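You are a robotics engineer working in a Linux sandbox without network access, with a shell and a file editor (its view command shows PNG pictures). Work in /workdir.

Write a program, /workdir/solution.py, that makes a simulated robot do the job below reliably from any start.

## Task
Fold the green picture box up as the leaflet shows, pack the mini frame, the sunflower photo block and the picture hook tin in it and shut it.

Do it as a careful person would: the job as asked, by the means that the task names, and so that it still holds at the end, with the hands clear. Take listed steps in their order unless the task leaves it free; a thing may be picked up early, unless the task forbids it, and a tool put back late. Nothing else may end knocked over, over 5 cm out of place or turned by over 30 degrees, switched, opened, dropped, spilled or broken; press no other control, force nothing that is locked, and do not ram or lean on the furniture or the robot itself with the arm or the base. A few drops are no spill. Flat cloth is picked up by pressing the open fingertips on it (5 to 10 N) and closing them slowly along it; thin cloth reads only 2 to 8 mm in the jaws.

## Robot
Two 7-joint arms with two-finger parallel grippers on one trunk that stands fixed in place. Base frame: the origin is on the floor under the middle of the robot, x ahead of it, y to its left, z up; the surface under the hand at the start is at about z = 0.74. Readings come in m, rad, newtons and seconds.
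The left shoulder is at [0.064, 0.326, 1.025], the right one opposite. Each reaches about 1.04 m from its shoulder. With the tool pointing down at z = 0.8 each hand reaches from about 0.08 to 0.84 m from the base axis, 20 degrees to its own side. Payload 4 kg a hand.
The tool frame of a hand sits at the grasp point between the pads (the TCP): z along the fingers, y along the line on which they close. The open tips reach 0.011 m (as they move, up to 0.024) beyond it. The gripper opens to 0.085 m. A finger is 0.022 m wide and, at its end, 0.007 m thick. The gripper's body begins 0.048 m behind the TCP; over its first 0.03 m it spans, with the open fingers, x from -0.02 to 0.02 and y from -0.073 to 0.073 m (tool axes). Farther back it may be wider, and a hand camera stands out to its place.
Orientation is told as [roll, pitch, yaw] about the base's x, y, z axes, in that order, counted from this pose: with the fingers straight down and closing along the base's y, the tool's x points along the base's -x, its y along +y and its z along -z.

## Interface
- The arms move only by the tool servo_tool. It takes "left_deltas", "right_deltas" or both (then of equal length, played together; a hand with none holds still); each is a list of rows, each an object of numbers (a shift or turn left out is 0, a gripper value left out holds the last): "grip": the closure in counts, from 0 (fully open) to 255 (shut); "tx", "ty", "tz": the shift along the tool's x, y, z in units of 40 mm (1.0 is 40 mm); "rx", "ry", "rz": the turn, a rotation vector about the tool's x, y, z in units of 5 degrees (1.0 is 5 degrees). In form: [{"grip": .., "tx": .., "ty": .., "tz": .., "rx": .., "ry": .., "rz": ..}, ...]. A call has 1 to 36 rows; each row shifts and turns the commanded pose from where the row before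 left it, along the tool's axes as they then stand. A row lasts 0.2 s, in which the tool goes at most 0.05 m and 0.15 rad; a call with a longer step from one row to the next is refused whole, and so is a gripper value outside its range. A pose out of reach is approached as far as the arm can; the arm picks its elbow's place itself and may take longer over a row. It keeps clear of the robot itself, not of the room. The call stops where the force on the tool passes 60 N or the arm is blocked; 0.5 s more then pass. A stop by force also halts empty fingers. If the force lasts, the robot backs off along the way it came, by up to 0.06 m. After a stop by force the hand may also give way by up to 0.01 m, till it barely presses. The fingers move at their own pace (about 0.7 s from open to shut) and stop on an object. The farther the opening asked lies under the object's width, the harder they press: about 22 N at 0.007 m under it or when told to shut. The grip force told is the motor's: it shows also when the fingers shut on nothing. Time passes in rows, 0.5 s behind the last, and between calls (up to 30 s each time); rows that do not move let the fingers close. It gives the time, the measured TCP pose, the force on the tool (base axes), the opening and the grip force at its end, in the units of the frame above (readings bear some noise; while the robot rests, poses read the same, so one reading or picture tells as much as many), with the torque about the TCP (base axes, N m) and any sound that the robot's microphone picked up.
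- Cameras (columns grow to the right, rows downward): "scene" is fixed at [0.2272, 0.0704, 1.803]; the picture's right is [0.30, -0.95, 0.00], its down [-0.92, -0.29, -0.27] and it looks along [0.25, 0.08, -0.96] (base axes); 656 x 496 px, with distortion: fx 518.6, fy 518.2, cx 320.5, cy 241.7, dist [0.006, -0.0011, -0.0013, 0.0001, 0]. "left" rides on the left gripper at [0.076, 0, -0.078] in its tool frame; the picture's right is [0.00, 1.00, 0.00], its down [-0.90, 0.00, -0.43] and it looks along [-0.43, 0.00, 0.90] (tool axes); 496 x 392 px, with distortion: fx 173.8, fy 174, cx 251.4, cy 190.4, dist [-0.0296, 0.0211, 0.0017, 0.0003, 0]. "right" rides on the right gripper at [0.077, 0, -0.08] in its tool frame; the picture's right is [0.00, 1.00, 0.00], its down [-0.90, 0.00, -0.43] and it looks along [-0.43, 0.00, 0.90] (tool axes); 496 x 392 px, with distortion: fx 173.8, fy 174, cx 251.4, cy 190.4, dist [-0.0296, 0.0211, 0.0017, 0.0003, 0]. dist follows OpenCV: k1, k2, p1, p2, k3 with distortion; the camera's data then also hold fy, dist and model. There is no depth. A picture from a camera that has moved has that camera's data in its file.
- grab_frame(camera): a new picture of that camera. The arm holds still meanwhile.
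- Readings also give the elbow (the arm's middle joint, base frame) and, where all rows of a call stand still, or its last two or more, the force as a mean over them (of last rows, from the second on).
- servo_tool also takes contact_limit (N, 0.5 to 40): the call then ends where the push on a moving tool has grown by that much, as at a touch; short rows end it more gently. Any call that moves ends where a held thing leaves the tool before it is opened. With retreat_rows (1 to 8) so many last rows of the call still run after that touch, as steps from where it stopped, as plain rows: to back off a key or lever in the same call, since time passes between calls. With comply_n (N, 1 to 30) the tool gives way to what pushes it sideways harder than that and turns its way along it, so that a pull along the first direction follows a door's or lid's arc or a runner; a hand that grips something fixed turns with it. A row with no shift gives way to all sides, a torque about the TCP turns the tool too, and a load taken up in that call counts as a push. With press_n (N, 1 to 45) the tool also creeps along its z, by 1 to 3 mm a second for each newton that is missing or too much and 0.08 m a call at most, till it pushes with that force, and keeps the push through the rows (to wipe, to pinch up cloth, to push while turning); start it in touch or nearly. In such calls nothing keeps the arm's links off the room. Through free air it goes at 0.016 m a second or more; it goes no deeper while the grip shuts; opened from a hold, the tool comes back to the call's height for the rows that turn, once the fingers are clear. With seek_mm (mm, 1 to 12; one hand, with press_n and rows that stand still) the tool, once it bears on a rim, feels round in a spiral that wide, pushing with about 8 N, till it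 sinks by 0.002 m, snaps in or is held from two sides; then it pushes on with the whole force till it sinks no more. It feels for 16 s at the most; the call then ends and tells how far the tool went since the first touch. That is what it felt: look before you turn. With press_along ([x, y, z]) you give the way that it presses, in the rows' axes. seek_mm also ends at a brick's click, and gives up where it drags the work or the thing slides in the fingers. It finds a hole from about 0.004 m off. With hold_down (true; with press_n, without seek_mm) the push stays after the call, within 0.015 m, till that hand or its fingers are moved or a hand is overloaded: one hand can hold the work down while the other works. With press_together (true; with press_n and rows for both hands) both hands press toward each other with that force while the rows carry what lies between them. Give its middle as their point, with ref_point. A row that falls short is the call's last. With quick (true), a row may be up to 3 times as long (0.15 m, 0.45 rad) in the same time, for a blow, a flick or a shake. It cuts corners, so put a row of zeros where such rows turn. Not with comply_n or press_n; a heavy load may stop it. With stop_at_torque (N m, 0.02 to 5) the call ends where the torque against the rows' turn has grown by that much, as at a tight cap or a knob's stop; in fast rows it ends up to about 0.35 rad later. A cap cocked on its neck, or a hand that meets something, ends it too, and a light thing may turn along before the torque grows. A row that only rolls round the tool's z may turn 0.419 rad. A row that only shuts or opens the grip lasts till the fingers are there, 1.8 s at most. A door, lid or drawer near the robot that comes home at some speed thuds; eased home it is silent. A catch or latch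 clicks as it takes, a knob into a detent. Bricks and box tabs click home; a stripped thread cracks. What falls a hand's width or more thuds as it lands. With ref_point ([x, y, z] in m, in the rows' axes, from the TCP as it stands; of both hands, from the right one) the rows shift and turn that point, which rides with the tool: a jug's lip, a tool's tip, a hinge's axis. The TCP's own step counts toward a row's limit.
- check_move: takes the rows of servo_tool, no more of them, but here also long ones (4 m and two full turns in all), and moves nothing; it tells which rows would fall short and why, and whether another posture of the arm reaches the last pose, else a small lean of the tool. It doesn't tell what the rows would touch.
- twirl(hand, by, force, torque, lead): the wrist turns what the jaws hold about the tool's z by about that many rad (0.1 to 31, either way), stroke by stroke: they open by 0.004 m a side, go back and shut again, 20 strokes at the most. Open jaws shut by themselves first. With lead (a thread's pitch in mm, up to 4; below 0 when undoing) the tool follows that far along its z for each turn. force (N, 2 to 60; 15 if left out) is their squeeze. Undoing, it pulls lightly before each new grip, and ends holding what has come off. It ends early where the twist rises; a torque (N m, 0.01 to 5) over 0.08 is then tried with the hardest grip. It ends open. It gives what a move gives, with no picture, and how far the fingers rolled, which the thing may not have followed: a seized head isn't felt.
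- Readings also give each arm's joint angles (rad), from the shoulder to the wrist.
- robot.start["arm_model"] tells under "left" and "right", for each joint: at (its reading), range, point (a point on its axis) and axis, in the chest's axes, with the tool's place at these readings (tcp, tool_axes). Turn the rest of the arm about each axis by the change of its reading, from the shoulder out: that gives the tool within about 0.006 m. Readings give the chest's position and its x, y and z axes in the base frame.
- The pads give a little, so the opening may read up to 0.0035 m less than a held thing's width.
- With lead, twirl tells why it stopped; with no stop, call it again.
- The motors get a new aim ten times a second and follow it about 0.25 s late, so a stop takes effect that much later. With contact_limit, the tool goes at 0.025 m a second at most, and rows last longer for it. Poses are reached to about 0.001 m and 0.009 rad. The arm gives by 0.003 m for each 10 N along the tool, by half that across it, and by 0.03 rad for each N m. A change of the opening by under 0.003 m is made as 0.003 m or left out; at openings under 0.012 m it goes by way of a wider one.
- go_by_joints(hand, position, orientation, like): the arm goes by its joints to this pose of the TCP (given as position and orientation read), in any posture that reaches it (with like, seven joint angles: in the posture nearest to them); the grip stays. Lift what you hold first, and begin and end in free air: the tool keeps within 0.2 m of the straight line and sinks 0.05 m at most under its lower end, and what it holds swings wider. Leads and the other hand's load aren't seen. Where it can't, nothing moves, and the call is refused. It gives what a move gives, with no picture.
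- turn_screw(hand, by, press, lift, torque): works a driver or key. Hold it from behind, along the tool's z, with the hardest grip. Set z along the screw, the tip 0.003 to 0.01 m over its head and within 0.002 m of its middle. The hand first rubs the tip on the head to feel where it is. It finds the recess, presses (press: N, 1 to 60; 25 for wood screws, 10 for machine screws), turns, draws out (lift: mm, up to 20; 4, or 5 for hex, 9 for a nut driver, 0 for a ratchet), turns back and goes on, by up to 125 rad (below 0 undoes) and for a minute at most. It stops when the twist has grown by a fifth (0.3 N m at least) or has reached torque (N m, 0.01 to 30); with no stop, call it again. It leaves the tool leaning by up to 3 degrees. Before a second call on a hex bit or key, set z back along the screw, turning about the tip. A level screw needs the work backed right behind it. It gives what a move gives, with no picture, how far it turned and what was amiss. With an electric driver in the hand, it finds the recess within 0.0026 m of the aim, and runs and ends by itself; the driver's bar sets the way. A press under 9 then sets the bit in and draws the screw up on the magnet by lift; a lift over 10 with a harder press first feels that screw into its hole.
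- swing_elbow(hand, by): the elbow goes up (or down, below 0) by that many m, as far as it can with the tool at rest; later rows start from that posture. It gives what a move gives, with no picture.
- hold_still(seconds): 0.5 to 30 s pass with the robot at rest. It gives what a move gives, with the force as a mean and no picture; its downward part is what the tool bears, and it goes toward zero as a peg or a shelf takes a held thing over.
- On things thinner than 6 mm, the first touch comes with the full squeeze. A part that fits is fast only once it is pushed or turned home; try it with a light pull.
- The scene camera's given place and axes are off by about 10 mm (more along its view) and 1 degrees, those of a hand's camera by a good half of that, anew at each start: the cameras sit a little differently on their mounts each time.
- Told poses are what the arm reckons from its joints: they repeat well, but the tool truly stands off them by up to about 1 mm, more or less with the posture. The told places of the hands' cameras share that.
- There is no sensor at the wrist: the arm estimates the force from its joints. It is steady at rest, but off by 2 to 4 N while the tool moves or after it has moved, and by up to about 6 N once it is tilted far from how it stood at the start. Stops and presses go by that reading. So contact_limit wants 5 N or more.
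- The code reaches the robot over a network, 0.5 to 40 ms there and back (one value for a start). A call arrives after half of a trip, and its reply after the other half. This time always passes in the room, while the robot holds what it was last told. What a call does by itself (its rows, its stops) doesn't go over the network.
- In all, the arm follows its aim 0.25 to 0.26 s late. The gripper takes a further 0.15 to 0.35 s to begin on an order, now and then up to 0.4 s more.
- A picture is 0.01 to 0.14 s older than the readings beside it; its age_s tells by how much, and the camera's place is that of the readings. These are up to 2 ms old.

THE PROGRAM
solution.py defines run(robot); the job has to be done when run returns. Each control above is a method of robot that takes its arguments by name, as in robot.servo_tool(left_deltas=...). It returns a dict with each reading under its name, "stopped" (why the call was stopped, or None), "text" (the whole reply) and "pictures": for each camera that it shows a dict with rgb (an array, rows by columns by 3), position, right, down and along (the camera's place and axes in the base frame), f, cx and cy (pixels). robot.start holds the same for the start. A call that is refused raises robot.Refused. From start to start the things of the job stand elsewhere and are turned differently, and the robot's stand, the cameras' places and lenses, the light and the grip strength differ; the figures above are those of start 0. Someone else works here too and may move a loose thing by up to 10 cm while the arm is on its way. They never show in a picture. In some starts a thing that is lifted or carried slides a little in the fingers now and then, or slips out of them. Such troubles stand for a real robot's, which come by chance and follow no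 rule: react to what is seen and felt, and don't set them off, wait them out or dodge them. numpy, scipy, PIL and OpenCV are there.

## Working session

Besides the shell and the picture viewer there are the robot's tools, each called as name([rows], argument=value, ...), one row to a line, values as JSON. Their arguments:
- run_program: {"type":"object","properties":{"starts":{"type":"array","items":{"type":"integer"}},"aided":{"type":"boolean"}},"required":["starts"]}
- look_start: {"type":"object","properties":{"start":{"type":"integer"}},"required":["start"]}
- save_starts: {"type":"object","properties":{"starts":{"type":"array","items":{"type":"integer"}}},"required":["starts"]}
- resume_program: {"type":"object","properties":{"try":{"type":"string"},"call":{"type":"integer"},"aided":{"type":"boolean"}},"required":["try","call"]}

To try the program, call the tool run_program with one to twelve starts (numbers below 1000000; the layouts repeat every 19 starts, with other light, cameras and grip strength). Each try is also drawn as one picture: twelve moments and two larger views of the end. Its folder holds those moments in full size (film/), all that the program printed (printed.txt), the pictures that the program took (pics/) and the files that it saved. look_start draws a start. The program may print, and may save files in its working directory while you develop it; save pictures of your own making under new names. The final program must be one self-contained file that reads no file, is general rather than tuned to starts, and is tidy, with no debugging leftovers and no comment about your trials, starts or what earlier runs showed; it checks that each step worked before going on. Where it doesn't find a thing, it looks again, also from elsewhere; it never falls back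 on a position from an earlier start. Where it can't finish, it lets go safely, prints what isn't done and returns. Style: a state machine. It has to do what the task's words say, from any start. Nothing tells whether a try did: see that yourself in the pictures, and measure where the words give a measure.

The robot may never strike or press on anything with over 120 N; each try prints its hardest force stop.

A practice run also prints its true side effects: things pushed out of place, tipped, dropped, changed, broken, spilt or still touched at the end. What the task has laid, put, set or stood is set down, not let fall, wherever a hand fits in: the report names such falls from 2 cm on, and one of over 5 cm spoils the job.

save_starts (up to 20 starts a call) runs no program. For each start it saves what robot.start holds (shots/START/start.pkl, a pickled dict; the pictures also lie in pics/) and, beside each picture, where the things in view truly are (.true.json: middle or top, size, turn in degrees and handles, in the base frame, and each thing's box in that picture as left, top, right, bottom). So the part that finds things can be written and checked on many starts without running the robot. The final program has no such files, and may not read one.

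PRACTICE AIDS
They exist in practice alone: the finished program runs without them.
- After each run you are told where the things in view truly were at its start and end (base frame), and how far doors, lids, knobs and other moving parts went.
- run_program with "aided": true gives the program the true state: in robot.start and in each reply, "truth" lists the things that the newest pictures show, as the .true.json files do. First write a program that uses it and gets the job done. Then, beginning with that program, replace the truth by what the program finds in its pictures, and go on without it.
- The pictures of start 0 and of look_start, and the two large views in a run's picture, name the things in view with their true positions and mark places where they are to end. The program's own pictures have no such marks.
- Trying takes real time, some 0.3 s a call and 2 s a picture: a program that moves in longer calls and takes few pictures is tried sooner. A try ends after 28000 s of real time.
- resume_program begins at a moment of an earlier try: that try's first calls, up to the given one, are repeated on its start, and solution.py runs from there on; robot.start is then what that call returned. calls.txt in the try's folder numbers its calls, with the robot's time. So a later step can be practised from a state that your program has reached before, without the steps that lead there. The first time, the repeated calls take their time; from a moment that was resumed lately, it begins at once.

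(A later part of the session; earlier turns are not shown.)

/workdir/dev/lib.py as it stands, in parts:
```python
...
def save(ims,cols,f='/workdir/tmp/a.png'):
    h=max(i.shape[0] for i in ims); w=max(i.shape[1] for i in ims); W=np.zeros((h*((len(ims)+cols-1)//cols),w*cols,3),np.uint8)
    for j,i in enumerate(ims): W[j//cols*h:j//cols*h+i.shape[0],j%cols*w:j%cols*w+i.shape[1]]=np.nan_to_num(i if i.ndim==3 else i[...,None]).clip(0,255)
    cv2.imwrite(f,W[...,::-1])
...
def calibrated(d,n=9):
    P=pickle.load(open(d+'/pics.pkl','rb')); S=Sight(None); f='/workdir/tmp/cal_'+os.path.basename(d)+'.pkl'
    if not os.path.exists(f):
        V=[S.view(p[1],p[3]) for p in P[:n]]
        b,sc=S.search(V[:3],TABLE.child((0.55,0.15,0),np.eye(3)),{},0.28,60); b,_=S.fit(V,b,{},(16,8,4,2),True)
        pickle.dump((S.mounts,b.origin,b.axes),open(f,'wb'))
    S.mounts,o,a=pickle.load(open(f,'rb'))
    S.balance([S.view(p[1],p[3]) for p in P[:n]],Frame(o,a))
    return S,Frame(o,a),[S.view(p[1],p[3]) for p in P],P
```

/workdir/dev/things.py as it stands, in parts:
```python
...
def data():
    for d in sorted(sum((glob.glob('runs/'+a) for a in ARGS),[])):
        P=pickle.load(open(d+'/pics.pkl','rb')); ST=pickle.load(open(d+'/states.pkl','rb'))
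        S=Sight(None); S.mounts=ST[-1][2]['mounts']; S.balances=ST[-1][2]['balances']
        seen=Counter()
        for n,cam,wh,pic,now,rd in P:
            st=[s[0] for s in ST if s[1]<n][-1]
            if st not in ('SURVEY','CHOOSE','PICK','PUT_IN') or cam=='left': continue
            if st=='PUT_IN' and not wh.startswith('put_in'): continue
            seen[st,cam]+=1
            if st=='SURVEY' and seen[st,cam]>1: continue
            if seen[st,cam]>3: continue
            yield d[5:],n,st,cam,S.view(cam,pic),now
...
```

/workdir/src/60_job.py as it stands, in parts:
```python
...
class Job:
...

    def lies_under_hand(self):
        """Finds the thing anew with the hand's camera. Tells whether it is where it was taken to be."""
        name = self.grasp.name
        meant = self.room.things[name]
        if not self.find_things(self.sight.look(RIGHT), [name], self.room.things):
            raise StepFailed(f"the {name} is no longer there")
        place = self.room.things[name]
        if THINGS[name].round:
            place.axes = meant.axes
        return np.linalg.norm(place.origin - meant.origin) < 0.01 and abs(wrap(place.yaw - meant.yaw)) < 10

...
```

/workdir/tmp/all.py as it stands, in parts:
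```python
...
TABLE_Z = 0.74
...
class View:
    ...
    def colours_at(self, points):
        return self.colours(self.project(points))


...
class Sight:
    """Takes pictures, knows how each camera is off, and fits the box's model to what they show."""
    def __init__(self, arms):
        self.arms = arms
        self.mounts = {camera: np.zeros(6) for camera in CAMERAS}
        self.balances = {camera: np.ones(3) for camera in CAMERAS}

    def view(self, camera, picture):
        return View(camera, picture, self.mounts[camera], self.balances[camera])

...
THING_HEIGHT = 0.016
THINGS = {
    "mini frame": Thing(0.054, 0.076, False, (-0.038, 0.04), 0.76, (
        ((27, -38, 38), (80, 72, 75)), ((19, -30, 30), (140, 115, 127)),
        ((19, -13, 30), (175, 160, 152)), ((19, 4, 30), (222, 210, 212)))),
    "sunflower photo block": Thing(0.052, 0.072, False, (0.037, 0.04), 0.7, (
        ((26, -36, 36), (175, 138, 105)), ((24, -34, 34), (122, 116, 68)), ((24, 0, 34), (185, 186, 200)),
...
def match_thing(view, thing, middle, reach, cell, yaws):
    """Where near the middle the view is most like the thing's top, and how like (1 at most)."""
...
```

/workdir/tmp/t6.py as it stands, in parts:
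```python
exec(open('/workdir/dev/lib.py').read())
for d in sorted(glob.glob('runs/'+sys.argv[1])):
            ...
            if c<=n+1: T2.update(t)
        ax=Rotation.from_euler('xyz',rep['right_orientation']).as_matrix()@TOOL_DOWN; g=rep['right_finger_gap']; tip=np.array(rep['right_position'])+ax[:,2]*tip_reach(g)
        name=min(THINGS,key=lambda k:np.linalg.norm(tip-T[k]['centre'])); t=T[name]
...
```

run_program(starts=[29,21,31,33,35,37,25,19], aided=true)

```text
start 29: the program ran to its end; ended at 730 s after 328 calls; force stops 0; side effects: none; picture: runs/058_start29/film.png
truly, at the start (base frame, m): green picture box middle [0.545, 0.139, 0.741], turned 11.0 degrees; mini frame middle [0.379, -0.264, 0.748], turned 94.0 degrees; green picture box inside top [0.545, 0.14, 0.743], turned 11.0 degrees; sunflower photo block middle [0.523, -0.263, 0.748], turned 89.0 degrees; picture hook tin middle [0.624, -0.259, 0.748], turned 84.0 degrees; mantel clock middle [0.65, -0.445, 0.809], turned -90.0 degrees; winding key middle [0.7, -0.445, 0.818], turned to 0.0 degrees (shut 0.0, open 360.0); green picture box left side middle [0.424, 0.115, 0.741], turned to 0.0 degrees (shut 90.0, open 0.0); green picture box left front ear middle [0.449, -0.01, 0.741], turned to -0.0 degrees (shut 90.0, open 0.0); green picture box front wall middle [0.57, 0.013, 0.741], turned to -0.0 degrees (shut 90.0, open 0.0); green picture box left back ear middle [0.4, 0.24, 0.741], turned to 0.0 degrees (shut 90.0, open 0.0); small spray bottle trigger middle [0.829, -0.441, 0.92], turned to -0.0 degrees (shut 0.0, open 20.0); green picture box wall top middle [0.575, -0.017, 0.741], turned to -0.0 degrees (shut 90.0, open 0.0); green picture box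 back wall middle [0.52, 0.265, 0.741], turned to -0.0 degrees (shut 90.0, open 0.0); green picture box inner wall middle [0.581, -0.045, 0.741], turned to 0.0 degrees (shut 90.0, open 0.0); green picture box right side middle [0.666, 0.162, 0.741], turned to 0.0 degrees (shut 90.0, open 0.0)
truly, at the end (base frame, m): green picture box wall top middle [0.484, -0.021, 0.795], turned to 88.2 degrees (shut 90.0, open 0.0); green picture box lid middle [0.499, 0.082, 0.792], turned to 92.2 degrees (shut 90.0, open 0.0); green picture box front wall middle [0.483, -0.024, 0.768], turned to 89.5 degrees (shut 90.0, open 0.0); green picture box inner wall middle [0.484, -0.017, 0.769], turned to 91.0 degrees (shut 90.0, open 0.0); green picture box back wall middle [0.513, 0.178, 0.768], turned to 89.4 degrees (shut 90.0, open 0.0); green picture box lid flap middle [0.485, -0.013, 0.767], turned to 87.9 degrees (shut 90.0, open 0.0); green picture box right front ear middle [0.551, -0.03, 0.768], turned to 89.6 degrees (shut 90.0, open 0.0); green picture box right lid wing middle [0.589, 0.066, 0.771], turned to 92.4 degrees (shut 90.0, open 0.0); green picture box left lid wing middle [0.408, 0.093, 0.771], turned to 91.1 degrees (shut 90.0, open 0.0); green picture box right side middle [0.594, 0.063, 0.768], turned to 89.5 degrees (shut 90.0, open 0.0); green picture box left side middle [0.403, 0.091, 0.768], turned to 89.4 degrees (shut 90.0, open 0.0); green picture box leaflet middle [0.85, 0.147, 0.873], turned -85.0 degrees; mantel clock middle [0.65, -0.445, 0.809], turned -90.0 degrees
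truly, parts that move: winding key turns from 0 (shut) to 360 (open) degrees: 0 at the start, 0 to 0 on the way, 0 at the end; green picture box left side turns from 90 (shut) to 0 (open) degrees: 0 at the start, 0 to 146.8 on the way, 89.4 at the end; green picture box left front ear turns from 90 (shut) to 0 (open) degrees: -0 at the start, -27.9 to 145.8 on the way, 89.6 at the end; green picture box front wall turns from 90 (shut) to 0 (open) degrees: -0 at the start, -0 to 92.8 on the way, 89.5 at the end; green picture box left back ear turns from 90 (shut) to 0 (open) degrees: 0 at the start, -27.9 to 154.8 on the way, 89.6 at the end; small spray bottle trigger turns from 0 (shut) to 20 (open) degrees: -0 at the start, -0 to -0 on the way, -0 at the end; green picture box wall top turns from 90 (shut) to 0 (open) degrees: -0 at the start, -0 to 93.9 on the way, 88.2 at the end; green picture box back wall turns from 90 (shut) to 0 (open) degrees: -0 at the start, -1.3 to 90.5 on the way, 89.4 at the end
The box is folded, packed and shut.
final Ns=89 Fs=90 NF=90 FF=90 NB=90 FB=90 fw=90 wt=88 iw=91 bw=89 lid=92 Nw=91 Fw=92 fl=88

start 21: the program ran to its end; ended at 759 s after 332 calls; force stops 0; side effects: none; picture: runs/058_start21/film.png
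truly, at the start (base frame, m): green picture box middle [0.461, 0.18, 0.741], turned 14.0 degrees; mini frame middle [0.658, -0.119, 0.748], turned 79.0 degrees; green picture box inside top [0.461, 0.182, 0.743], turned 14.0 degrees; sunflower photo block middle [0.352, -0.155, 0.748], turned -65.0 degrees; picture hook tin middle [0.366, -0.056, 0.748], turned -59.0 degrees; green picture box back wall middle [0.43, 0.304, 0.741], turned to -0.0 degrees (shut 90.0, open 0.0); green picture box right back ear middle [0.55, 0.333, 0.741], turned to 0.0 degrees (shut 90.0, open 0.0); green picture box right side middle [0.581, 0.21, 0.741], turned to 0.0 degrees (shut 90.0, open 0.0); green picture box inner wall middle [0.507, -0.002, 0.741], turned to -0.0 degrees (shut 90.0, open 0.0); green picture box wall top middle [0.5, 0.026, 0.741], turned to -0.0 degrees (shut 90.0, open 0.0); green picture box left back ear middle [0.311, 0.274, 0.741], turned to 0.0 degrees (shut 90.0, open 0.0); green picture box left side middle [0.342, 0.15, 0.741], turned to 0.0 degrees (shut 90.0, open 0.0); green picture box lid middle [0.4, 0.424, 0.741], turned to 0.0 degrees (shut 90.0, open 0.0); green picture box front wall middle [0.493, 0.055, 0.741], turned to -0.0 degrees (shut 90.0, open 0.0); green picture box right lid wing middle [0.509, 0.455, 0.741], turned to 0.0 degrees (shut 90.0, open 0.0); green picture box right front ear middle [0.612, 0.086, 0.741], turned to -0.0 degrees (shut 90.0, open 0.0)
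truly, at the end (base frame, m): green picture box middle [0.475, 0.09, 0.741], turned 13.0 degrees; green picture box wall top middle [0.498, -0.005, 0.795], turned to 88.8 degrees (shut 90.0, open 0.0); green picture box lid middle [0.474, 0.097, 0.794], turned to 92.4 degrees (shut 90.0, open 0.0); green picture box front wall middle [0.498, -0.009, 0.768], turned to 89.5 degrees (shut 90.0, open 0.0); green picture box lid flap middle [0.496, 0.003, 0.772], turned to 87.4 degrees (shut 90.0, open 0.0); green picture box inner wall middle [0.497, -0.002, 0.769], turned to 90.4 degrees (shut 90.0, open 0.0); green picture box back wall middle [0.452, 0.19, 0.768], turned to 87.8 degrees (shut 90.0, open 0.0); green picture box right lid wing middle [0.563, 0.115, 0.773], turned to 92.9 degrees (shut 90.0, open 0.0); green picture box left lid wing middle [0.386, 0.073, 0.773], turned to 93.3 degrees (shut 90.0, open 0.0); green picture box right side middle [0.569, 0.113, 0.768], turned to 89.4 degrees (shut 90.0, open 0.0); green picture box left side middle [0.381, 0.068, 0.768], turned to 89.3 degrees (shut 90.0, open 0.0); mantel clock middle [0.65, -0.395, 0.809], turned -90.0 degrees; green picture box leaflet middle [0.903, 0.058, 0.873], turned -85.0 degrees
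truly, parts that move: green picture box back wall turns from 90 (shut) to 0 (open) degrees: -0 at the start, -1.2 to 90.5 on the way, 87.8 at the end; green picture box right back ear turns from 90 (shut) to 0 (open) degrees: 0 at the start, -23 to 151.2 on the way, 89.5 at the end; green picture box right side turns from 90 (shut) to 0 (open) degrees: 0 at the start, 0 to 144.6 on the way, 89.4 at the end; green picture box inner wall turns from 90 (shut) to 0 (open) degrees: -0 at the start, -0 to 118 on the way, 90.4 at the end; green picture box wall top turns from 90 (shut) to 0 (open) degrees: -0 at the start, -0 to 93.9 on the way, 88.8 at the end; green picture box left back ear turns from 90 (shut) to 0 (open) degrees: 0 at the start, -27.9 to 156.6 on the way, 91.4 at the end; green picture box left side turns from 90 (shut) to 0 (open) degrees: 0 at the start, 0 to 146.6 on the way, 89.3 at the end; green picture box lid turns from 90 (shut) to 0 (open) degrees: 0 at the start, -0.2 to 92.4 on the way, 92.4 at the end
The box is folded, packed and shut.
final Ns=89 Fs=89 NF=90 FF=90 NB=91 FB=90 fw=90 wt=89 iw=90 bw=88 lid=92 Nw=93 Fw=93 fl=87

start 31: the program ran to its end; ended at 755 s after 335 calls; force stops 0; side effects: none; picture: runs/058_start31/film.png
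truly, at the start (base frame, m): green picture box middle [0.598, 0.225, 0.741], turned 26.0 degrees; mini frame middle [0.654, -0.105, 0.748], turned 11.0 degrees; green picture box inside top [0.598, 0.226, 0.743], turned 26.0 degrees; sunflower photo block middle [0.495, -0.104, 0.748], turned -10.0 degrees; picture hook tin middle [0.459, -0.009, 0.748], turned 38.0 degrees; green picture box left side middle [0.487, 0.171, 0.741], turned to 0.0 degrees (shut 90.0, open 0.0); green picture box left back ear middle [0.432, 0.286, 0.741], turned to 0.0 degrees (shut 90.0, open 0.0); green picture box back wall middle [0.543, 0.34, 0.741], turned to -0.0 degrees (shut 90.0, open 0.0); mantel clock middle [0.75, -0.345, 0.809], turned -90.0 degrees; green picture box left front ear middle [0.543, 0.057, 0.741], turned to -0.0 degrees (shut 90.0, open 0.0); green picture box front wall middle [0.654, 0.109, 0.741], turned to -0.0 degrees (shut 90.0, open 0.0); green picture box wall top middle [0.667, 0.082, 0.741], turned to -0.0 degrees (shut 90.0, open 0.0); green picture box left lid wing middle [0.386, 0.406, 0.741], turned to 0.0 degrees (shut 90.0, open 0.0); green picture box right side middle [0.709, 0.278, 0.741], turned to 0.0 degrees (shut 90.0, open 0.0); green picture box lid middle [0.49, 0.451, 0.741], turned to 0.0 degrees (shut 90.0, open 0.0); green picture box right back ear middle [0.654, 0.393, 0.741], turned to 0.0 degrees (shut 90.0, open 0.0)
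truly, at the end (base frame, m): green picture box wall top middle [0.524, 0.08, 0.795], turned to 86.1 degrees (shut 90.0, open 0.0); green picture box lid middle [0.537, 0.183, 0.793], turned to 91.4 degrees (shut 90.0, open 0.0); green picture box front wall middle [0.524, 0.077, 0.768], turned to 89.5 degrees (shut 90.0, open 0.0); green picture box inner wall middle [0.525, 0.084, 0.769], turned to 93.1 degrees (shut 90.0, open 0.0); green picture box lid flap middle [0.525, 0.088, 0.769], turned to 88.8 degrees (shut 90.0, open 0.0); green picture box back wall middle [0.549, 0.279, 0.768], turned to 89.7 degrees (shut 90.0, open 0.0); green picture box right front ear middle [0.591, 0.072, 0.768], turned to 89.6 degrees (shut 90.0, open 0.0); green picture box left lid wing middle [0.445, 0.191, 0.772], turned to 88.0 degrees (shut 90.0, open 0.0); green picture box right lid wing middle [0.627, 0.169, 0.772], turned to 93.3 degrees (shut 90.0, open 0.0); green picture box left side middle [0.44, 0.19, 0.768], turned to 89.3 degrees (shut 90.0, open 0.0); green picture box right side middle [0.633, 0.166, 0.768], turned to 89.4 degrees (shut 90.0, open 0.0); green picture box leaflet middle [0.937, 0.183, 0.873], turned -78.0 degrees
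truly, parts that move: green picture box left side turns from 90 (shut) to 0 (open) degrees: 0 at the start, 0 to 144.1 on the way, 89.3 at the end; green picture box left back ear turns from 90 (shut) to 0 (open) degrees: 0 at the start, -21.9 to 157.2 on the way, 89.6 at the end; green picture box back wall turns from 90 (shut) to 0 (open) degrees: -0 at the start, -0.6 to 90.4 on the way, 89.7 at the end; green picture box left front ear turns from 90 (shut) to 0 (open) degrees: -0 at the start, -22 to 146.6 on the way, 89.6 at the end; green picture box front wall turns from 90 (shut) to 0 (open) degrees: -0 at the start, -0 to 93 on the way, 89.5 at the end; green picture box wall top turns from 90 (shut) to 0 (open) degrees: -0 at the start, -0 to 91.3 on the way, 86.1 at the end; green picture box left lid wing turns from 90 (shut) to 0 (open) degrees: 0 at the start, -0.7 to 156.4 on the way, 88 at the end; green picture box right side turns from 90 (shut) to 0 (open) degrees: 0 at the start, 0 to 145.4 on the way, 89.4 at the end
The box is folded, packed and shut.
final Ns=89 Fs=89 NF=90 FF=90 NB=90 FB=90 fw=90 wt=86 iw=93 bw=90 lid=91 Nw=88 Fw=93 fl=89

start 33: the program ran to its end; ended at 717 s after 318 calls; force stops 0; side effects: none; picture: runs/058_start33/film.png
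truly, at the start (base frame, m): green picture box middle [0.455, 0.093, 0.741], turned -18.0 degrees; mini frame middle [0.441, -0.227, 0.748], turned 90.0 degrees; green picture box inside top [0.455, 0.095, 0.743], turned -18.0 degrees; sunflower photo block middle [0.564, -0.21, 0.748], turned -175.0 degrees; picture hook tin middle [0.629, -0.077, 0.748], turned -111.0 degrees; green picture box back wall middle [0.494, 0.215, 0.741], turned to -0.0 degrees (shut 90.0, open 0.0); mantel clock middle [0.6, -0.395, 0.809], turned -90.0 degrees; green picture box right front ear middle [0.532, -0.066, 0.741], turned to -0.0 degrees (shut 90.0, open 0.0); green picture box lid middle [0.532, 0.332, 0.741], turned to 0.0 degrees (shut 90.0, open 0.0); green picture box left back ear middle [0.377, 0.252, 0.741], turned to 0.0 degrees (shut 90.0, open 0.0); green picture box right back ear middle [0.611, 0.176, 0.741], turned to 0.0 degrees (shut 90.0, open 0.0); green picture box inner wall middle [0.396, -0.085, 0.741], turned to 0.0 degrees (shut 90.0, open 0.0); green picture box wall top middle [0.405, -0.057, 0.741], turned to -0.0 degrees (shut 90.0, open 0.0); green picture box left lid wing middle [0.426, 0.37, 0.741], turned to 0.0 degrees (shut 90.0, open 0.0); green picture box right lid wing middle [0.641, 0.3, 0.741], turned to 0.0 degrees (shut 90.0, open 0.0); green picture box front wall middle [0.415, -0.029, 0.741], turned to -0.0 degrees (shut 90.0, open 0.0)
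truly, at the end (base frame, m): green picture box wall top middle [0.404, -0.009, 0.794], turned to 91.0 degrees (shut 90.0, open 0.0); green picture box lid middle [0.425, 0.093, 0.793], turned to 91.7 degrees (shut 90.0, open 0.0); green picture box front wall middle [0.403, -0.012, 0.768], turned to 89.5 degrees (shut 90.0, open 0.0); green picture box inner wall middle [0.405, -0.005, 0.768], turned to 88.2 degrees (shut 90.0, open 0.0); green picture box lid flap middle [0.405, -0.002, 0.769], turned to 88.4 degrees (shut 90.0, open 0.0); green picture box back wall middle [0.445, 0.187, 0.768], turned to 89.4 degrees (shut 90.0, open 0.0); green picture box right front ear middle [0.47, -0.023, 0.768], turned to 89.6 degrees (shut 90.0, open 0.0); green picture box right lid wing middle [0.514, 0.071, 0.772], turned to 90.3 degrees (shut 90.0, open 0.0); green picture box left lid wing middle [0.334, 0.109, 0.772], turned to 88.8 degrees (shut 90.0, open 0.0); green picture box right side middle [0.519, 0.068, 0.768], turned to 89.4 degrees (shut 90.0, open 0.0); green picture box left side middle [0.329, 0.107, 0.768], turned to 89.4 degrees (shut 90.0, open 0.0); green picture box leaflet middle [0.771, 0.215, 0.873], turned -102.0 degrees
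truly, parts that move: green picture box back wall turns from 90 (shut) to 0 (open) degrees: -0 at the start, -1.2 to 90.5 on the way, 89.4 at the end; green picture box right front ear turns from 90 (shut) to 0 (open) degrees: -0 at the start, -16.6 to 144.7 on the way, 89.6 at the end; green picture box lid turns from 90 (shut) to 0 (open) degrees: 0 at the start, -0.2 to 91.7 on the way, 91.7 at the end; green picture box left back ear turns from 90 (shut) to 0 (open) degrees: 0 at the start, -27.1 to 156 on the way, 90.4 at the end; green picture box right back ear turns from 90 (shut) to 0 (open) degrees: 0 at the start, -16.6 to 154.2 on the way, 89.6 at the end; green picture box inner wall turns from 90 (shut) to 0 (open) degrees: 0 at the start, 0 to 121.5 on the way, 88.2 at the end; green picture box wall top turns from 90 (shut) to 0 (open) degrees: -0 at the start, -0 to 92.4 on the way, 91 at the end; green picture box left lid wing turns from 90 (shut) to 0 (open) degrees: 0 at the start, -0.8 to 151.2 on the way, 88.8 at the end
The box is folded, packed and shut.
final Ns=89 Fs=89 NF=90 FF=90 NB=90 FB=90 fw=90 wt=91 iw=88 bw=89 lid=92 Nw=89 Fw=90 fl=88

start 35: the program ran to its end; ended at 783 s after 339 calls; force stops 0; side effects: none; picture: runs/058_start35/film.png
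truly, at the start (base frame, m): green picture box middle [0.564, 0.129, 0.741], turned 14.0 degrees; mini frame middle [0.471, -0.153, 0.748], turned 16.0 degrees; green picture box inside top [0.564, 0.13, 0.743], turned 14.0 degrees; sunflower photo block middle [0.615, -0.192, 0.748], turned 24.0 degrees; picture hook tin middle [0.748, -0.136, 0.748], turned 117.0 degrees; green picture box left side middle [0.445, 0.099, 0.741], turned to 0.0 degrees (shut 90.0, open 0.0); mantel clock middle [0.7, -0.345, 0.809], turned -90.0 degrees; green picture box left back ear middle [0.414, 0.223, 0.741], turned to 0.0 degrees (shut 90.0, open 0.0); green picture box back wall middle [0.534, 0.253, 0.741], turned to -0.0 degrees (shut 90.0, open 0.0); green picture box left front ear middle [0.476, -0.025, 0.741], turned to -0.0 degrees (shut 90.0, open 0.0); green picture box front wall middle [0.595, 0.004, 0.741], turned to -0.0 degrees (shut 90.0, open 0.0); green picture box left lid wing middle [0.393, 0.349, 0.741], turned to 0.0 degrees (shut 90.0, open 0.0); green picture box inner wall middle [0.609, -0.053, 0.741], turned to 0.0 degrees (shut 90.0, open 0.0); green picture box wall top middle [0.602, -0.025, 0.741], turned to -0.0 degrees (shut 90.0, open 0.0); green picture box lid middle [0.504, 0.373, 0.741], turned to 0.0 degrees (shut 90.0, open 0.0); green picture box right side middle [0.684, 0.158, 0.741], turned to 0.0 degrees (shut 90.0, open 0.0)
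truly, at the end (base frame, m): green picture box wall top middle [0.539, 0.038, 0.794], turned to 93.3 degrees (shut 90.0, open 0.0); green picture box lid middle [0.532, 0.144, 0.792], turned to 93.6 degrees (shut 90.0, open 0.0); green picture box front wall middle [0.539, 0.035, 0.768], turned to 89.5 degrees (shut 90.0, open 0.0); green picture box inner wall middle [0.538, 0.042, 0.768], turned to 85.9 degrees (shut 90.0, open 0.0); green picture box lid flap middle [0.538, 0.047, 0.768], turned to 86.2 degrees (shut 90.0, open 0.0); green picture box back wall middle [0.527, 0.239, 0.768], turned to 87.7 degrees (shut 90.0, open 0.0); green picture box left lid wing middle [0.441, 0.135, 0.771], turned to 91.5 degrees (shut 90.0, open 0.0); green picture box right lid wing middle [0.624, 0.146, 0.771], turned to 91.6 degrees (shut 90.0, open 0.0); green picture box left side middle [0.436, 0.131, 0.768], turned to 89.7 degrees (shut 90.0, open 0.0); green picture box right side middle [0.629, 0.143, 0.768], turned to 89.7 degrees (shut 90.0, open 0.0); green picture box leaflet middle [0.85, 0.205, 0.873], turned -86.0 degrees; mantel clock middle [0.7, -0.345, 0.809], turned -90.0 degrees
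truly, parts that move: green picture box left side turns from 90 (shut) to 0 (open) degrees: 0 at the start, 0 to 145.7 on the way, 89.7 at the end; green picture box left back ear turns from 90 (shut) to 0 (open) degrees: 0 at the start, -26.3 to 155.9 on the way, 89.5 at the end; green picture box back wall turns from 90 (shut) to 0 (open) degrees: -0 at the start, -0.7 to 89.1 on the way, 87.7 at the end; green picture box left front ear turns from 90 (shut) to 0 (open) degrees: -0 at the start, -26.3 to 147.3 on the way, 89.6 at the end; green picture box front wall turns from 90 (shut) to 0 (open) degrees: -0 at the start, -0 to 93.9 on the way, 89.5 at the end; green picture box left lid wing turns from 90 (shut) to 0 (open) degrees: 0 at the start, -0.1 to 155.9 on the way, 91.5 at the end; green picture box inner wall turns from 90 (shut) to 0 (open) degrees: 0 at the start, 0 to 110 on the way, 85.9 at the end; green picture box wall top turns from 90 (shut) to 0 (open) degrees: -0 at the start, -0 to 98.2 on the way, 93.3 at the end
Could not raise the back wall and fold the near wing in: the jaws missed the wing
The box is folded, packed and shut.
final Ns=90 Fs=90 NF=90 FF=90 NB=90 FB=90 fw=90 wt=93 iw=86 bw=88 lid=94 Nw=92 Fw=92 fl=86

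start 37: the program ran to its end; ended at 770 s after 341 calls; force stops 0; side effects: none; picture: runs/058_start37/film.png
truly, at the start (base frame, m): green picture box middle [0.528, 0.163, 0.741], turned 6.0 degrees; mini frame middle [0.666, -0.154, 0.748], turned 20.0 degrees; green picture box inside top [0.528, 0.165, 0.743], turned 6.0 degrees; sunflower photo block middle [0.5, -0.125, 0.748], turned 136.0 degrees; picture hook tin middle [0.443, -0.233, 0.748], turned -172.0 degrees; green picture box back wall middle [0.514, 0.291, 0.741], turned to -0.0 degrees (shut 90.0, open 0.0); green picture box left side middle [0.405, 0.15, 0.741], turned to 0.0 degrees (shut 90.0, open 0.0); green picture box left back ear middle [0.392, 0.277, 0.741], turned to 0.0 degrees (shut 90.0, open 0.0); green picture box right side middle [0.65, 0.177, 0.741], turned to 0.0 degrees (shut 90.0, open 0.0); green picture box front wall middle [0.542, 0.036, 0.741], turned to -0.0 degrees (shut 90.0, open 0.0); green picture box right back ear middle [0.636, 0.303, 0.741], turned to 0.0 degrees (shut 90.0, open 0.0); green picture box wall top middle [0.545, 0.006, 0.741], turned to -0.0 degrees (shut 90.0, open 0.0); green picture box left front ear middle [0.419, 0.023, 0.741], turned to -0.0 degrees (shut 90.0, open 0.0); green picture box inner wall middle [0.548, -0.023, 0.741], turned to 0.0 degrees (shut 90.0, open 0.0); green picture box right front ear middle [0.664, 0.05, 0.741], turned to -0.0 degrees (shut 90.0, open 0.0); green picture box lid middle [0.5, 0.413, 0.741], turned to 0.0 degrees (shut 90.0, open 0.0)
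truly, at the end (base frame, m): green picture box middle [0.528, 0.159, 0.741], turned 3.0 degrees; green picture box wall top middle [0.533, 0.061, 0.794], turned to 93.6 degrees (shut 90.0, open 0.0); green picture box lid middle [0.528, 0.166, 0.792], turned to 93.6 degrees (shut 90.0, open 0.0); green picture box front wall middle [0.533, 0.057, 0.768], turned to 89.5 degrees (shut 90.0, open 0.0); green picture box inner wall middle [0.533, 0.065, 0.768], turned to 85.6 degrees (shut 90.0, open 0.0); green picture box lid flap middle [0.533, 0.069, 0.768], turned to 86.2 degrees (shut 90.0, open 0.0); green picture box back wall middle [0.523, 0.262, 0.768], turned to 87.7 degrees (shut 90.0, open 0.0); green picture box right front ear middle [0.6, 0.064, 0.768], turned to 89.6 degrees (shut 90.0, open 0.0); green picture box right lid wing middle [0.619, 0.168, 0.771], turned to 91.3 degrees (shut 90.0, open 0.0); green picture box left lid wing middle [0.435, 0.158, 0.771], turned to 88.0 degrees (shut 90.0, open 0.0); green picture box right side middle [0.625, 0.164, 0.768], turned to 89.6 degrees (shut 90.0, open 0.0); green picture box left side middle [0.432, 0.154, 0.768], turned to 89.7 degrees (shut 90.0, open 0.0); green picture box leaflet middle [0.918, 0.045, 0.873], turned -107.0 degrees
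truly, parts that move: green picture box back wall turns from 90 (shut) to 0 (open) degrees: -0 at the start, -0.4 to 89.2 on the way, 87.7 at the end; green picture box left side turns from 90 (shut) to 0 (open) degrees: 0 at the start, 0 to 146.6 on the way, 89.7 at the end; green picture box left back ear turns from 90 (shut) to 0 (open) degrees: 0 at the start, -27.9 to 153.7 on the way, 89.5 at the end; green picture box right side turns from 90 (shut) to 0 (open) degrees: 0 at the start, 0 to 143 on the way, 89.6 at the end; green picture box front wall turns from 90 (shut) to 0 (open) degrees: -0 at the start, -0 to 94.5 on the way, 89.5 at the end; green picture box right back ear turns from 90 (shut) to 0 (open) degrees: 0 at the start, -18.6 to 154.5 on the way, 89.5 at the end; green picture box wall top turns from 90 (shut) to 0 (open) degrees: -0 at the start, -0 to 98.2 on the way, 93.6 at the end; green picture box left front ear turns from 90 (shut) to 0 (open) degrees: -0 at the start, -27.9 to 146.9 on the way, 89.6 at the end
Could not roll the inner wall over and lock its tabs: the inner wall does not lie against the front wall
The box is folded, packed and shut.
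final Ns=90 Fs=90 NF=90 FF=90 NB=90 FB=90 fw=90 wt=94 iw=86 bw=88 lid=94 Nw=88 Fw=91 fl=86

start 25: the program ran to its end; ended at 678 s after 291 calls; force stops 0; side effects: none; picture: runs/058_start25/film.png
truly, at the start (base frame, m): green picture box middle [0.626, 0.141, 0.741], turned 10.0 degrees; mini frame middle [0.525, -0.208, 0.748], turned -82.0 degrees; green picture box inside top [0.626, 0.143, 0.743], turned 10.0 degrees; sunflower photo block middle [0.731, -0.229, 0.748], turned -123.0 degrees; picture hook tin middle [0.502, -0.111, 0.748], turned -25.0 degrees; green picture box left side middle [0.505, 0.119, 0.741], turned to 0.0 degrees (shut 90.0, open 0.0); green picture box left back ear middle [0.482, 0.245, 0.741], turned to 0.0 degrees (shut 90.0, open 0.0); green picture box back wall middle [0.603, 0.267, 0.741], turned to -0.0 degrees (shut 90.0, open 0.0); green picture box left front ear middle [0.527, -0.006, 0.741], turned to -0.0 degrees (shut 90.0, open 0.0); green picture box left lid wing middle [0.47, 0.372, 0.741], turned to 0.0 degrees (shut 90.0, open 0.0); green picture box front wall middle [0.649, 0.015, 0.741], turned to -0.0 degrees (shut 90.0, open 0.0); green picture box lid middle [0.582, 0.388, 0.741], turned to 0.0 degrees (shut 90.0, open 0.0); green picture box right side middle [0.747, 0.163, 0.741], turned to 0.0 degrees (shut 90.0, open 0.0); green picture box inner wall middle [0.659, -0.044, 0.741], turned to 0.0 degrees (shut 90.0, open 0.0); green picture box wall top middle [0.654, -0.015, 0.741], turned to -0.0 degrees (shut 90.0, open 0.0); green picture box right back ear middle [0.725, 0.288, 0.741], turned to 0.0 degrees (shut 90.0, open 0.0)
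truly, at the end (base frame, m): green picture box middle [0.531, 0.121, 0.741], turned 0.0 degrees; mini frame middle [0.525, -0.208, 0.748], turned -82.0 degrees; green picture box inside top [0.531, 0.123, 0.743], turned 0.0 degrees; sunflower photo block middle [0.731, -0.229, 0.748], turned -123.0 degrees; picture hook tin middle [0.502, -0.111, 0.748], turned -25.0 degrees; green picture box lid flap middle [0.53, 0.316, 0.97], turned to 54.9 degrees (shut 90.0, open 0.0); green picture box left lid wing middle [0.439, 0.28, 0.871], turned to 93.4 degrees (shut 90.0, open 0.0); green picture box wall top middle [0.531, 0.023, 0.794], turned to 92.6 degrees (shut 90.0, open 0.0); green picture box front wall middle [0.531, 0.019, 0.768], turned to 89.5 degrees (shut 90.0, open 0.0); green picture box lid middle [0.53, 0.299, 0.861], turned to 39.2 degrees (shut 90.0, open 0.0); green picture box right lid wing middle [0.623, 0.28, 0.871], turned to 87.9 degrees (shut 90.0, open 0.0); mantel clock middle [0.75, -0.445, 0.809], turned -90.0 degrees; green picture box left back ear middle [0.463, 0.219, 0.768], turned to 90.7 degrees (shut 90.0, open 0.0); green picture box left side middle [0.434, 0.121, 0.768], turned to 89.5 degrees (shut 90.0, open 0.0); green picture box right side middle [0.627, 0.122, 0.768], turned to 89.5 degrees (shut 90.0, open 0.0); winding key middle [0.8, -0.445, 0.818], turned to 0.0 degrees (shut 0.0, open 360.0)
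truly, parts that move: green picture box left side turns from 90 (shut) to 0 (open) degrees: 0 at the start, 0 to 146.8 on the way, 89.5 at the end; green picture box left back ear turns from 90 (shut) to 0 (open) degrees: 0 at the start, -27.9 to 156.3 on the way, 90.7 at the end; green picture box back wall turns from 90 (shut) to 0 (open) degrees: -0 at the start, -0.2 to 83.2 on the way, 32.1 at the end; green picture box left front ear turns from 90 (shut) to 0 (open) degrees: -0 at the start, -27.9 to 145.7 on the way, 89.6 at the end; green picture box left lid wing turns from 90 (shut) to 0 (open) degrees: 0 at the start, -0.7 to 158.9 on the way, 93.4 at the end; green picture box front wall turns from 90 (shut) to 0 (open) degrees: -0 at the start, -0 to 93.6 on the way, 89.5 at the end; green picture box lid turns from 90 (shut) to 0 (open) degrees: 0 at the start, -0.3 to 83.7 on the way, 39.2 at the end; green picture box right side turns from 90 (shut) to 0 (open) degrees: 0 at the start, 0 to 144.5 on the way, 89.5 at the end
Could not raise the back wall and fold the near wing in: the jaws missed the wing
Could not pick them up: the mini frame is no longer there
Could not pick them up: the mini frame is no longer there
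Could not pick them up: the mini frame is no longer there
Not done: find the things to pack; pick them up; lay them in the box; make room for shutting the box; shut the lid.
Not packed: mini frame, sunflower photo block, picture hook tin.
final Ns=90 Fs=90 NF=90 FF=90 NB=91 FB=89 fw=90 wt=93 iw=87 bw=32 lid=39 Nw=93 Fw=88 fl=55

start 19: the program ran to its end; ended at 772 s after 334 calls; force stops 0; side effects: none; picture: runs/058_start19/film.png
truly, at the start (base frame, m): green picture box middle [0.552, 0.218, 0.741], turned -10.0 degrees; mini frame middle [0.479, -0.131, 0.748], turned -62.0 degrees; green picture box inside top [0.553, 0.22, 0.743], turned -10.0 degrees; sunflower photo block middle [0.664, -0.159, 0.748], turned -14.0 degrees; picture hook tin middle [0.409, -0.04, 0.748], turned -66.0 degrees; green picture box left side middle [0.431, 0.24, 0.741], turned to 0.0 degrees (shut 90.0, open 0.0); green picture box left back ear middle [0.454, 0.366, 0.741], turned to 0.0 degrees (shut 90.0, open 0.0); green picture box back wall middle [0.575, 0.344, 0.741], turned to -0.0 degrees (shut 90.0, open 0.0); green picture box left front ear middle [0.408, 0.115, 0.741], turned to -0.0 degrees (shut 90.0, open 0.0); green picture box front wall middle [0.529, 0.092, 0.741], turned to -0.0 degrees (shut 90.0, open 0.0); green picture box wall top middle [0.524, 0.062, 0.741], turned to -0.0 degrees (shut 90.0, open 0.0); green picture box right side middle [0.673, 0.196, 0.741], turned to 0.0 degrees (shut 90.0, open 0.0); green picture box inner wall middle [0.518, 0.033, 0.741], turned to 0.0 degrees (shut 90.0, open 0.0); green picture box right back ear middle [0.696, 0.321, 0.741], turned to 0.0 degrees (shut 90.0, open 0.0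); green picture box right front ear middle [0.65, 0.07, 0.741], turned to -0.0 degrees (shut 90.0, open 0.0); mantel clock middle [0.7, -0.345, 0.809], turned -90.0 degrees
truly, at the end (base frame, m): green picture box wall top middle [0.538, 0.077, 0.794], turned to 90.5 degrees (shut 90.0, open 0.0); green picture box lid middle [0.523, 0.182, 0.794], turned to 92.6 degrees (shut 90.0, open 0.0); green picture box front wall middle [0.539, 0.074, 0.768], turned to 89.5 degrees (shut 90.0, open 0.0); green picture box lid flap middle [0.537, 0.085, 0.772], turned to 87.1 degrees (shut 90.0, open 0.0); green picture box inner wall middle [0.538, 0.081, 0.768], turned to 88.7 degrees (shut 90.0, open 0.0); green picture box back wall middle [0.509, 0.276, 0.768], turned to 87.6 degrees (shut 90.0, open 0.0); green picture box right lid wing middle [0.611, 0.191, 0.773], turned to 99.5 degrees (shut 90.0, open 0.0); green picture box left lid wing middle [0.432, 0.165, 0.773], turned to 89.3 degrees (shut 90.0, open 0.0); green picture box left side middle [0.428, 0.161, 0.768], turned to 89.4 degrees (shut 90.0, open 0.0); green picture box right side middle [0.62, 0.189, 0.768], turned to 89.4 degrees (shut 90.0, open 0.0); green picture box leaflet middle [0.857, 0.22, 0.873], turned -99.0 degrees; mantel clock middle [0.7, -0.345, 0.809], turned -90.0 degrees
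truly, parts that move: green picture box left side turns from 90 (shut) to 0 (open) degrees: 0 at the start, 0 to 144.9 on the way, 89.4 at the end; green picture box left back ear turns from 90 (shut) to 0 (open) degrees: 0 at the start, -24.1 to 153.6 on the way, 89.6 at the end; green picture box back wall turns from 90 (shut) to 0 (open) degrees: -0 at the start, -0.2 to 90.4 on the way, 87.6 at the end; green picture box left front ear turns from 90 (shut) to 0 (open) degrees: -0 at the start, -24.1 to 146.7 on the way, 89.6 at the end; green picture box front wall turns from 90 (shut) to 0 (open) degrees: -0 at the start, -0 to 93.7 on the way, 89.5 at the end; green picture box wall top turns from 90 (shut) to 0 (open) degrees: -0 at the start, -0 to 94.1 on the way, 90.5 at the end; green picture box right side turns from 90 (shut) to 0 (open) degrees: 0 at the start, 0 to 141.9 on the way, 89.4 at the end; green picture box inner wall turns from 90 (shut) to 0 (open) degrees: 0 at the start, 0 to 110.5 on the way, 88.7 at the end
The box is folded, packed and shut.
final Ns=89 Fs=89 NF=90 FF=90 NB=90 FB=90 fw=90 wt=90 iw=89 bw=88 lid=93 Nw=89 Fw=100 fl=87
```

```bash
cd /workdir; cat > tmp/t7.py <<'E'
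exec(open('/workdir/dev/lib.py').read())
ims=[]
for d in sorted(glob.glob('runs/'+sys.argv[1])):
    P=pickle.load(open(d+'/pics.pkl','rb')); ST=pickle.load(open(d+'/states.pkl','rb'))
    S=Sight(None); S.mounts=ST[-1][2]['mounts']; S.balances=ST[-1][2]['balances']; o=d[5:]
    for n,cam,wh,pic,now,rd in P:
        if not wh.startswith('lies_under'): continue
        v=S.view(cam,pic); name=min((k for k in THINGS if k in now),key=lambda k:np.linalg.norm(np.array(rd['right_position'])-now[k]['centre'])); t=THINGS[name]
        c=np.array(now[name]['centre']); c[2]=TABLE_Z
        place,_=match_thing(v,t,c,0.06,0.003,range(0,360,90 if t.round else 15)); p,l=match_thing(v,t,place.origin,0.06,0.001,place.yaw+np.arange(-10,11,2))
        o+=f" {name[0]}{l:.2f}/{np.linalg.norm(p.origin-c)*1000:.0f}"
        if l<t.least_likeness+.03 and len(ims)<12:
            x,y=0.001*np.mgrid[-60:61,-60:61]; im=cv2.resize(np.nan_to_num(v.colours_at(c+np.stack([x,y,0*x+THING_HEIGHT],-1))).clip(0,255).astype(np.uint8),None,fx=1.5,fy=1.5); cv2.putText(im,f"{d[-2:]} {n} {l:.2f}",(2,12),0,0.4,(255,255,0),1); ims.append(im)
    print(o)
if ims: save(ims,6)
E
python3 tmp/t7.py '058*'; for s in 35 25; do echo "--- $s"; grep -B9 -A22 '!! the jaws missed' runs/058_start$s/trace.txt | grep -v let_go| cut -c1-130; done; echo; grep -B14 -A3 '!! the inner' runs/058_start37/trace.txt | cut -c1-130
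```

```text
058_start19 m0.87/1 m0.81/2 s0.90/1 s0.90/0 p0.90/1 p0.87/1
058_start21 m0.85/2 m0.80/3 s0.91/0 s0.87/0 s0.82/1 p0.87/1 p0.81/1
058_start25 m0.80/4 m0.69/6 m0.80/4 m0.69/6 m0.80/4 m0.68/6
058_start29 m0.87/3 m0.77/4 s0.91/1 s0.89/1 p0.91/1 p0.91/2
058_start31 m0.90/1 m0.87/1 s0.90/1 s0.90/1 p0.91/1 p0.87/1
058_start33 m0.87/3 m0.82/3 s0.90/2 s0.89/3 p0.93/1 p0.91/1
058_start35 m0.89/0 m0.85/0 s0.88/1 s0.87/1 p0.87/1 p0.82/1
058_start37 m0.89/2 m0.88/2 s0.90/0 s0.89/0 p0.89/1 p0.86/0
--- 35
167 394s hold:885  |r -0.9,-2.1,8.0 F-1,-4,-16 g85.6
168 395s hold:885  |r -1.6,-2.0,7.6 F-2,-5,-26 g86.0
171 LOC 0.5346,0.1372,2.9 err 0.4,-2.8,0.4 bw=0/0 lid=0/-0 Nw=0/0
172 404s take_wing:1064 box=0.534,0.139,0.741,3,0  |l -121.2,291.1,13.1 F0,-0,1 g85.2
173 406s catch_edge:902  |l -119.9,284.9,4.4 F-0,-6,-8 g85.6
174 408s take_wing:1071  |l -122.0,263.9,86.7 F1,-1,0 g85.2
175 409s take_wing:1071  |l -120.9,212.9,149.3 F-0,-0,1 g85.2
176 411s take_wing:1071  |l -120.2,110.5,168.1 F0,-2,1 g85.2
177 414s take_wing:1072  |l -123.0,151.4,157.8 F0,0,1 g0.0
!! the jaws missed the wing
180 419s release:891  |r 0.1,-1.8,8.4 F2,0,-1 g85.2
181 420s release:891  |r 0.7,-2.4,97.5 F0,-0,-1 g84.8
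== NEAR_WING try 1 after call 181
182 424s hold_tray:1545  |l 1.2,198.2,309.8 F1,0,2 g85.2
183 426s hold:884  |r 0.3,-0.9,17.5 F-0,-1,-1 g84.8
184 428s hold:885  |r -0.9,-1.4,7.9 F-3,-4,-20 g85.6
185 429s hold:885  |r -0.9,-1.4,7.8 F-2,-4,-19 g85.6
186 430s hold:885  |r -1.1,-1.4,7.9 F-3,-5,-24 g86.0
189 LOC 0.5343,0.1366,3.0 err 0.2,-2.4,0.3 bw=0/0 lid=0/-0 Nw=0/-0
190 437s take_wing:1064  |l -122.1,290.8,14.5 F1,0,2 g85.2
191 439s catch_edge:902 box=0.534,0.136,0.741,3,0  |l -122.0,289.6,1.7 F3,-12,-1 g85.6
192 441s take_wing:1071 box=0.534,0.135,0.741,3,0 bw=8 lid=18 Nw=1 |l -122.3,273.0,88.8 F5,-9,-1 g85.6
193 443s take_wing:1071 box=0.535,0.135,0.741,3,0 bw=0 lid=53 |l -123.5,220.9,152.6 F6,-5,-3 g85.6
194 444s take_wing:1071 bw=5 lid=85 |l -121.3,113.9,169.4 F-0,-1,2 g85.2
195 447s take_wing:1072 bw=7 lid=83 Nw=0 |l -122.8,154.8,158.6 F1,-0,0 g3.2
196 452s raise_back_wall:1080 bw=84 lid=34 |l -122.3,34.1,186.7 F-1,-3,1 g2.8
197 455s raise_back_wall:1081 box=0.534,0.135,0.741,3,0 
198 458s raise_back_wall:1082 bw=46 lid=44 |l -122.2,138.2,191.1 F3,-1,0 g2.8
199 464s bend_wing:1086 box=0.535,0.136,0.741,3,0 bw=43 lid=50 Nw=130 |l -74.0,112.6,190.5 F4,2,2 g3.2
200 468s bend_wing:1087 
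--- 25
169 402s hold:885  |r -2.9,-0.3,7.3 F-3,-3,-15 g86.0
170 403s hold:885  |r -3.7,-0.5,6.9 F-3,-5,-23 g86.5
173 LOC 0.5307,0.1219,-0.1 err 1.7,-1.2,-0.3 bw=0/0 lid=0/-0 Nw=0/0
174 409s take_wing:1064  |l -118.3,293.5,13.0 F-1,0,-2 g85.1
175 411s catch_edge:902  |l -116.9,286.6,4.0 F-1,-6,-10 g85.6
176 413s take_wing:1071  |l -119.3,264.7,87.0 F-1,-0,0 g85.1
177 415s take_wing:1071  |l -119.3,214.6,149.6 F0,0,1 g85.1
178 416s take_wing:1071  |l -119.2,112.0,167.8 F-1,0,-2 g85.1
179 419s take_wing:1072  |l -121.3,153.2,158.2 F-2,2,-1 g0.0
!! the jaws missed the wing
182 424s release:891  |r -3.0,-0.8,7.1 F1,1,-5 g86.5
183 425s release:891 wt=93 |r -3.2,-1.9,93.7 F2,-1,1 g84.7
== NEAR_WING try 1 after call 183
184 428s hold_tray:1545  |l 3.0,198.8,309.7 F-1,1,-1 g85.1
185 431s hold:884  |r 2.1,-1.8,17.4 F3,1,-0 g84.7
186 432s hold:885  |r 0.7,-1.9,7.3 F-0,-3,-16 g86.0
187 433s hold:885  |r 0.4,-1.9,7.2 F-0,-2,-16 g86.0
188 434s hold:885  |r -0.5,-1.7,6.8 F-1,-4,-25 g86.5
191 LOC 0.5305,0.1218,0.0 err 1.5,-1.2,-0.2 bw=0/0 lid=0/-0 Nw=0/-0
192 441s take_wing:1064  |l -118.9,293.5,15.1 F-1,1,-1 g85.1
193 443s catch_edge:902 box=0.529,0.120,0.741,1,0  |l -118.9,292.0,1.5 F1,-12,-2 g85.6
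194 446s take_wing:1071 bw=9 lid=16 |l -117.9,275.0,89.4 F2,-6,-1 g85.6
195 447s take_wing:1071 box=0.529,0.119,0.741,1,0 bw=0 lid=52 |l -118.0,224.0,152.9 F4,-4,-3 g85.1
196 448s take_wing:1071 bw=5 lid=84 |l -117.1,117.1,169.9 F-1,-0,-2 g85.1
197 451s take_wing:1072 bw=8 lid=82 |l -119.0,158.0,158.6 F-4,2,-0 g3.3
198 456s raise_back_wall:1080 bw=83 lid=36 |l -119.1,37.0,186.0 F-8,-3,4 g2.9
199 460s raise_back_wall:1081 
200 463s raise_back_wall:1082 bw=47 lid=43 |l -119.1,140.9,190.6 F1,3,-1 g2.9
201 469s bend_wing:1086 box=0.531,0.121,0.741,0,0 bw=44 lid=48 Nw=131 |l -75.1,113.4,190.9 F10,3,-0 g3.5
202 472s bend_wing:1087 

124 299s roll_front:974 NF=89 FF=88 fw=86 wt=5 iw=4 |r 3.4,-108.6,95.8 F1,0,-1 g0.0
125 301s roll_front:976 Ns=79 Fs=80 NF=121 FF=117 fw=94 wt=56 iw=20 |r 3.2,-60.9,64.3 F6,13,-17 g0.0
126 305s roll_front:977 box=0.522,0.163,0.741,3,0 Ns=80 Fs=81 FF=119 wt=59
127 307s roll_front:978 NF=89 FF=89 fw=85 wt=48 iw=13 |r 3.1,-77.6,77.7 F-0,-1,-2 g0.0
128 314s roll_front:979 Ns=90 Fs=90 NF=92 FF=92 fw=90 wt=98 iw=54 |r 2.9,-70.2,24.9 F-2,-7,-5 g0.0
129 318s roll_front:980 NF=90 FF=90 iw=55
130 320s roll_front:981 Ns=87 Fs=85 NF=86 FF=86 fw=53 wt=56 iw=29 |r 1.7,-157.8,97.3 F1,-2,-0 g0.0
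131 321s clamp_front:990  |r 28.3,-153.7,103.8 F0,-1,-2 g45.2
132 324s clamp_front:991 NF=89 FF=89 fw=85 |r 27.0,-87.8,56.5 F0,3,0 g45.6
133 326s clamp_front:992 Ns=89 Fs=89 NF=92 FF=92 fw=90 wt=84 iw=42 |r 26.9,-81.4,28.5 F0,-2,-3 g45.2
134 327s clamp_front:993 NF=90 FF=90 fw=88 wt=92 iw=52 |r 26.6,-88.8,23.5 F2,-2,-3 g32.3
135 328s clamp_front:994 Ns=90 Fs=90 wt=96 iw=60 |r 26.7,-92.5,21.8 F1,-5,-1 g23.7
136 330s clamp_front:995 wt=90 iw=73 |r 26.7,-94.2,21.5 F-0,-9,-1 g19.2
137 333s clamp_front:997 fw=89 wt=73 iw=100 |r 26.6,-97.1,23.6 F1,-4,-1 g13.6
!! the inner wall does not lie against the front wall
138 335s let_go:1370  |r 27.2,-98.8,23.5 F1,-1,-0 g38.4
139 336s let_go:1371 Ns=87 Fs=85 NF=86 FF=86 fw=53 wt=56 iw=56 |r 27.3,-98.5,132.7 F1,-2,1 g38.4
140 338s release:891 box=0.521,0.163,0.741,3,0  |l 0.2,40.5,6.6 F4,-2,-16 g86.8
```

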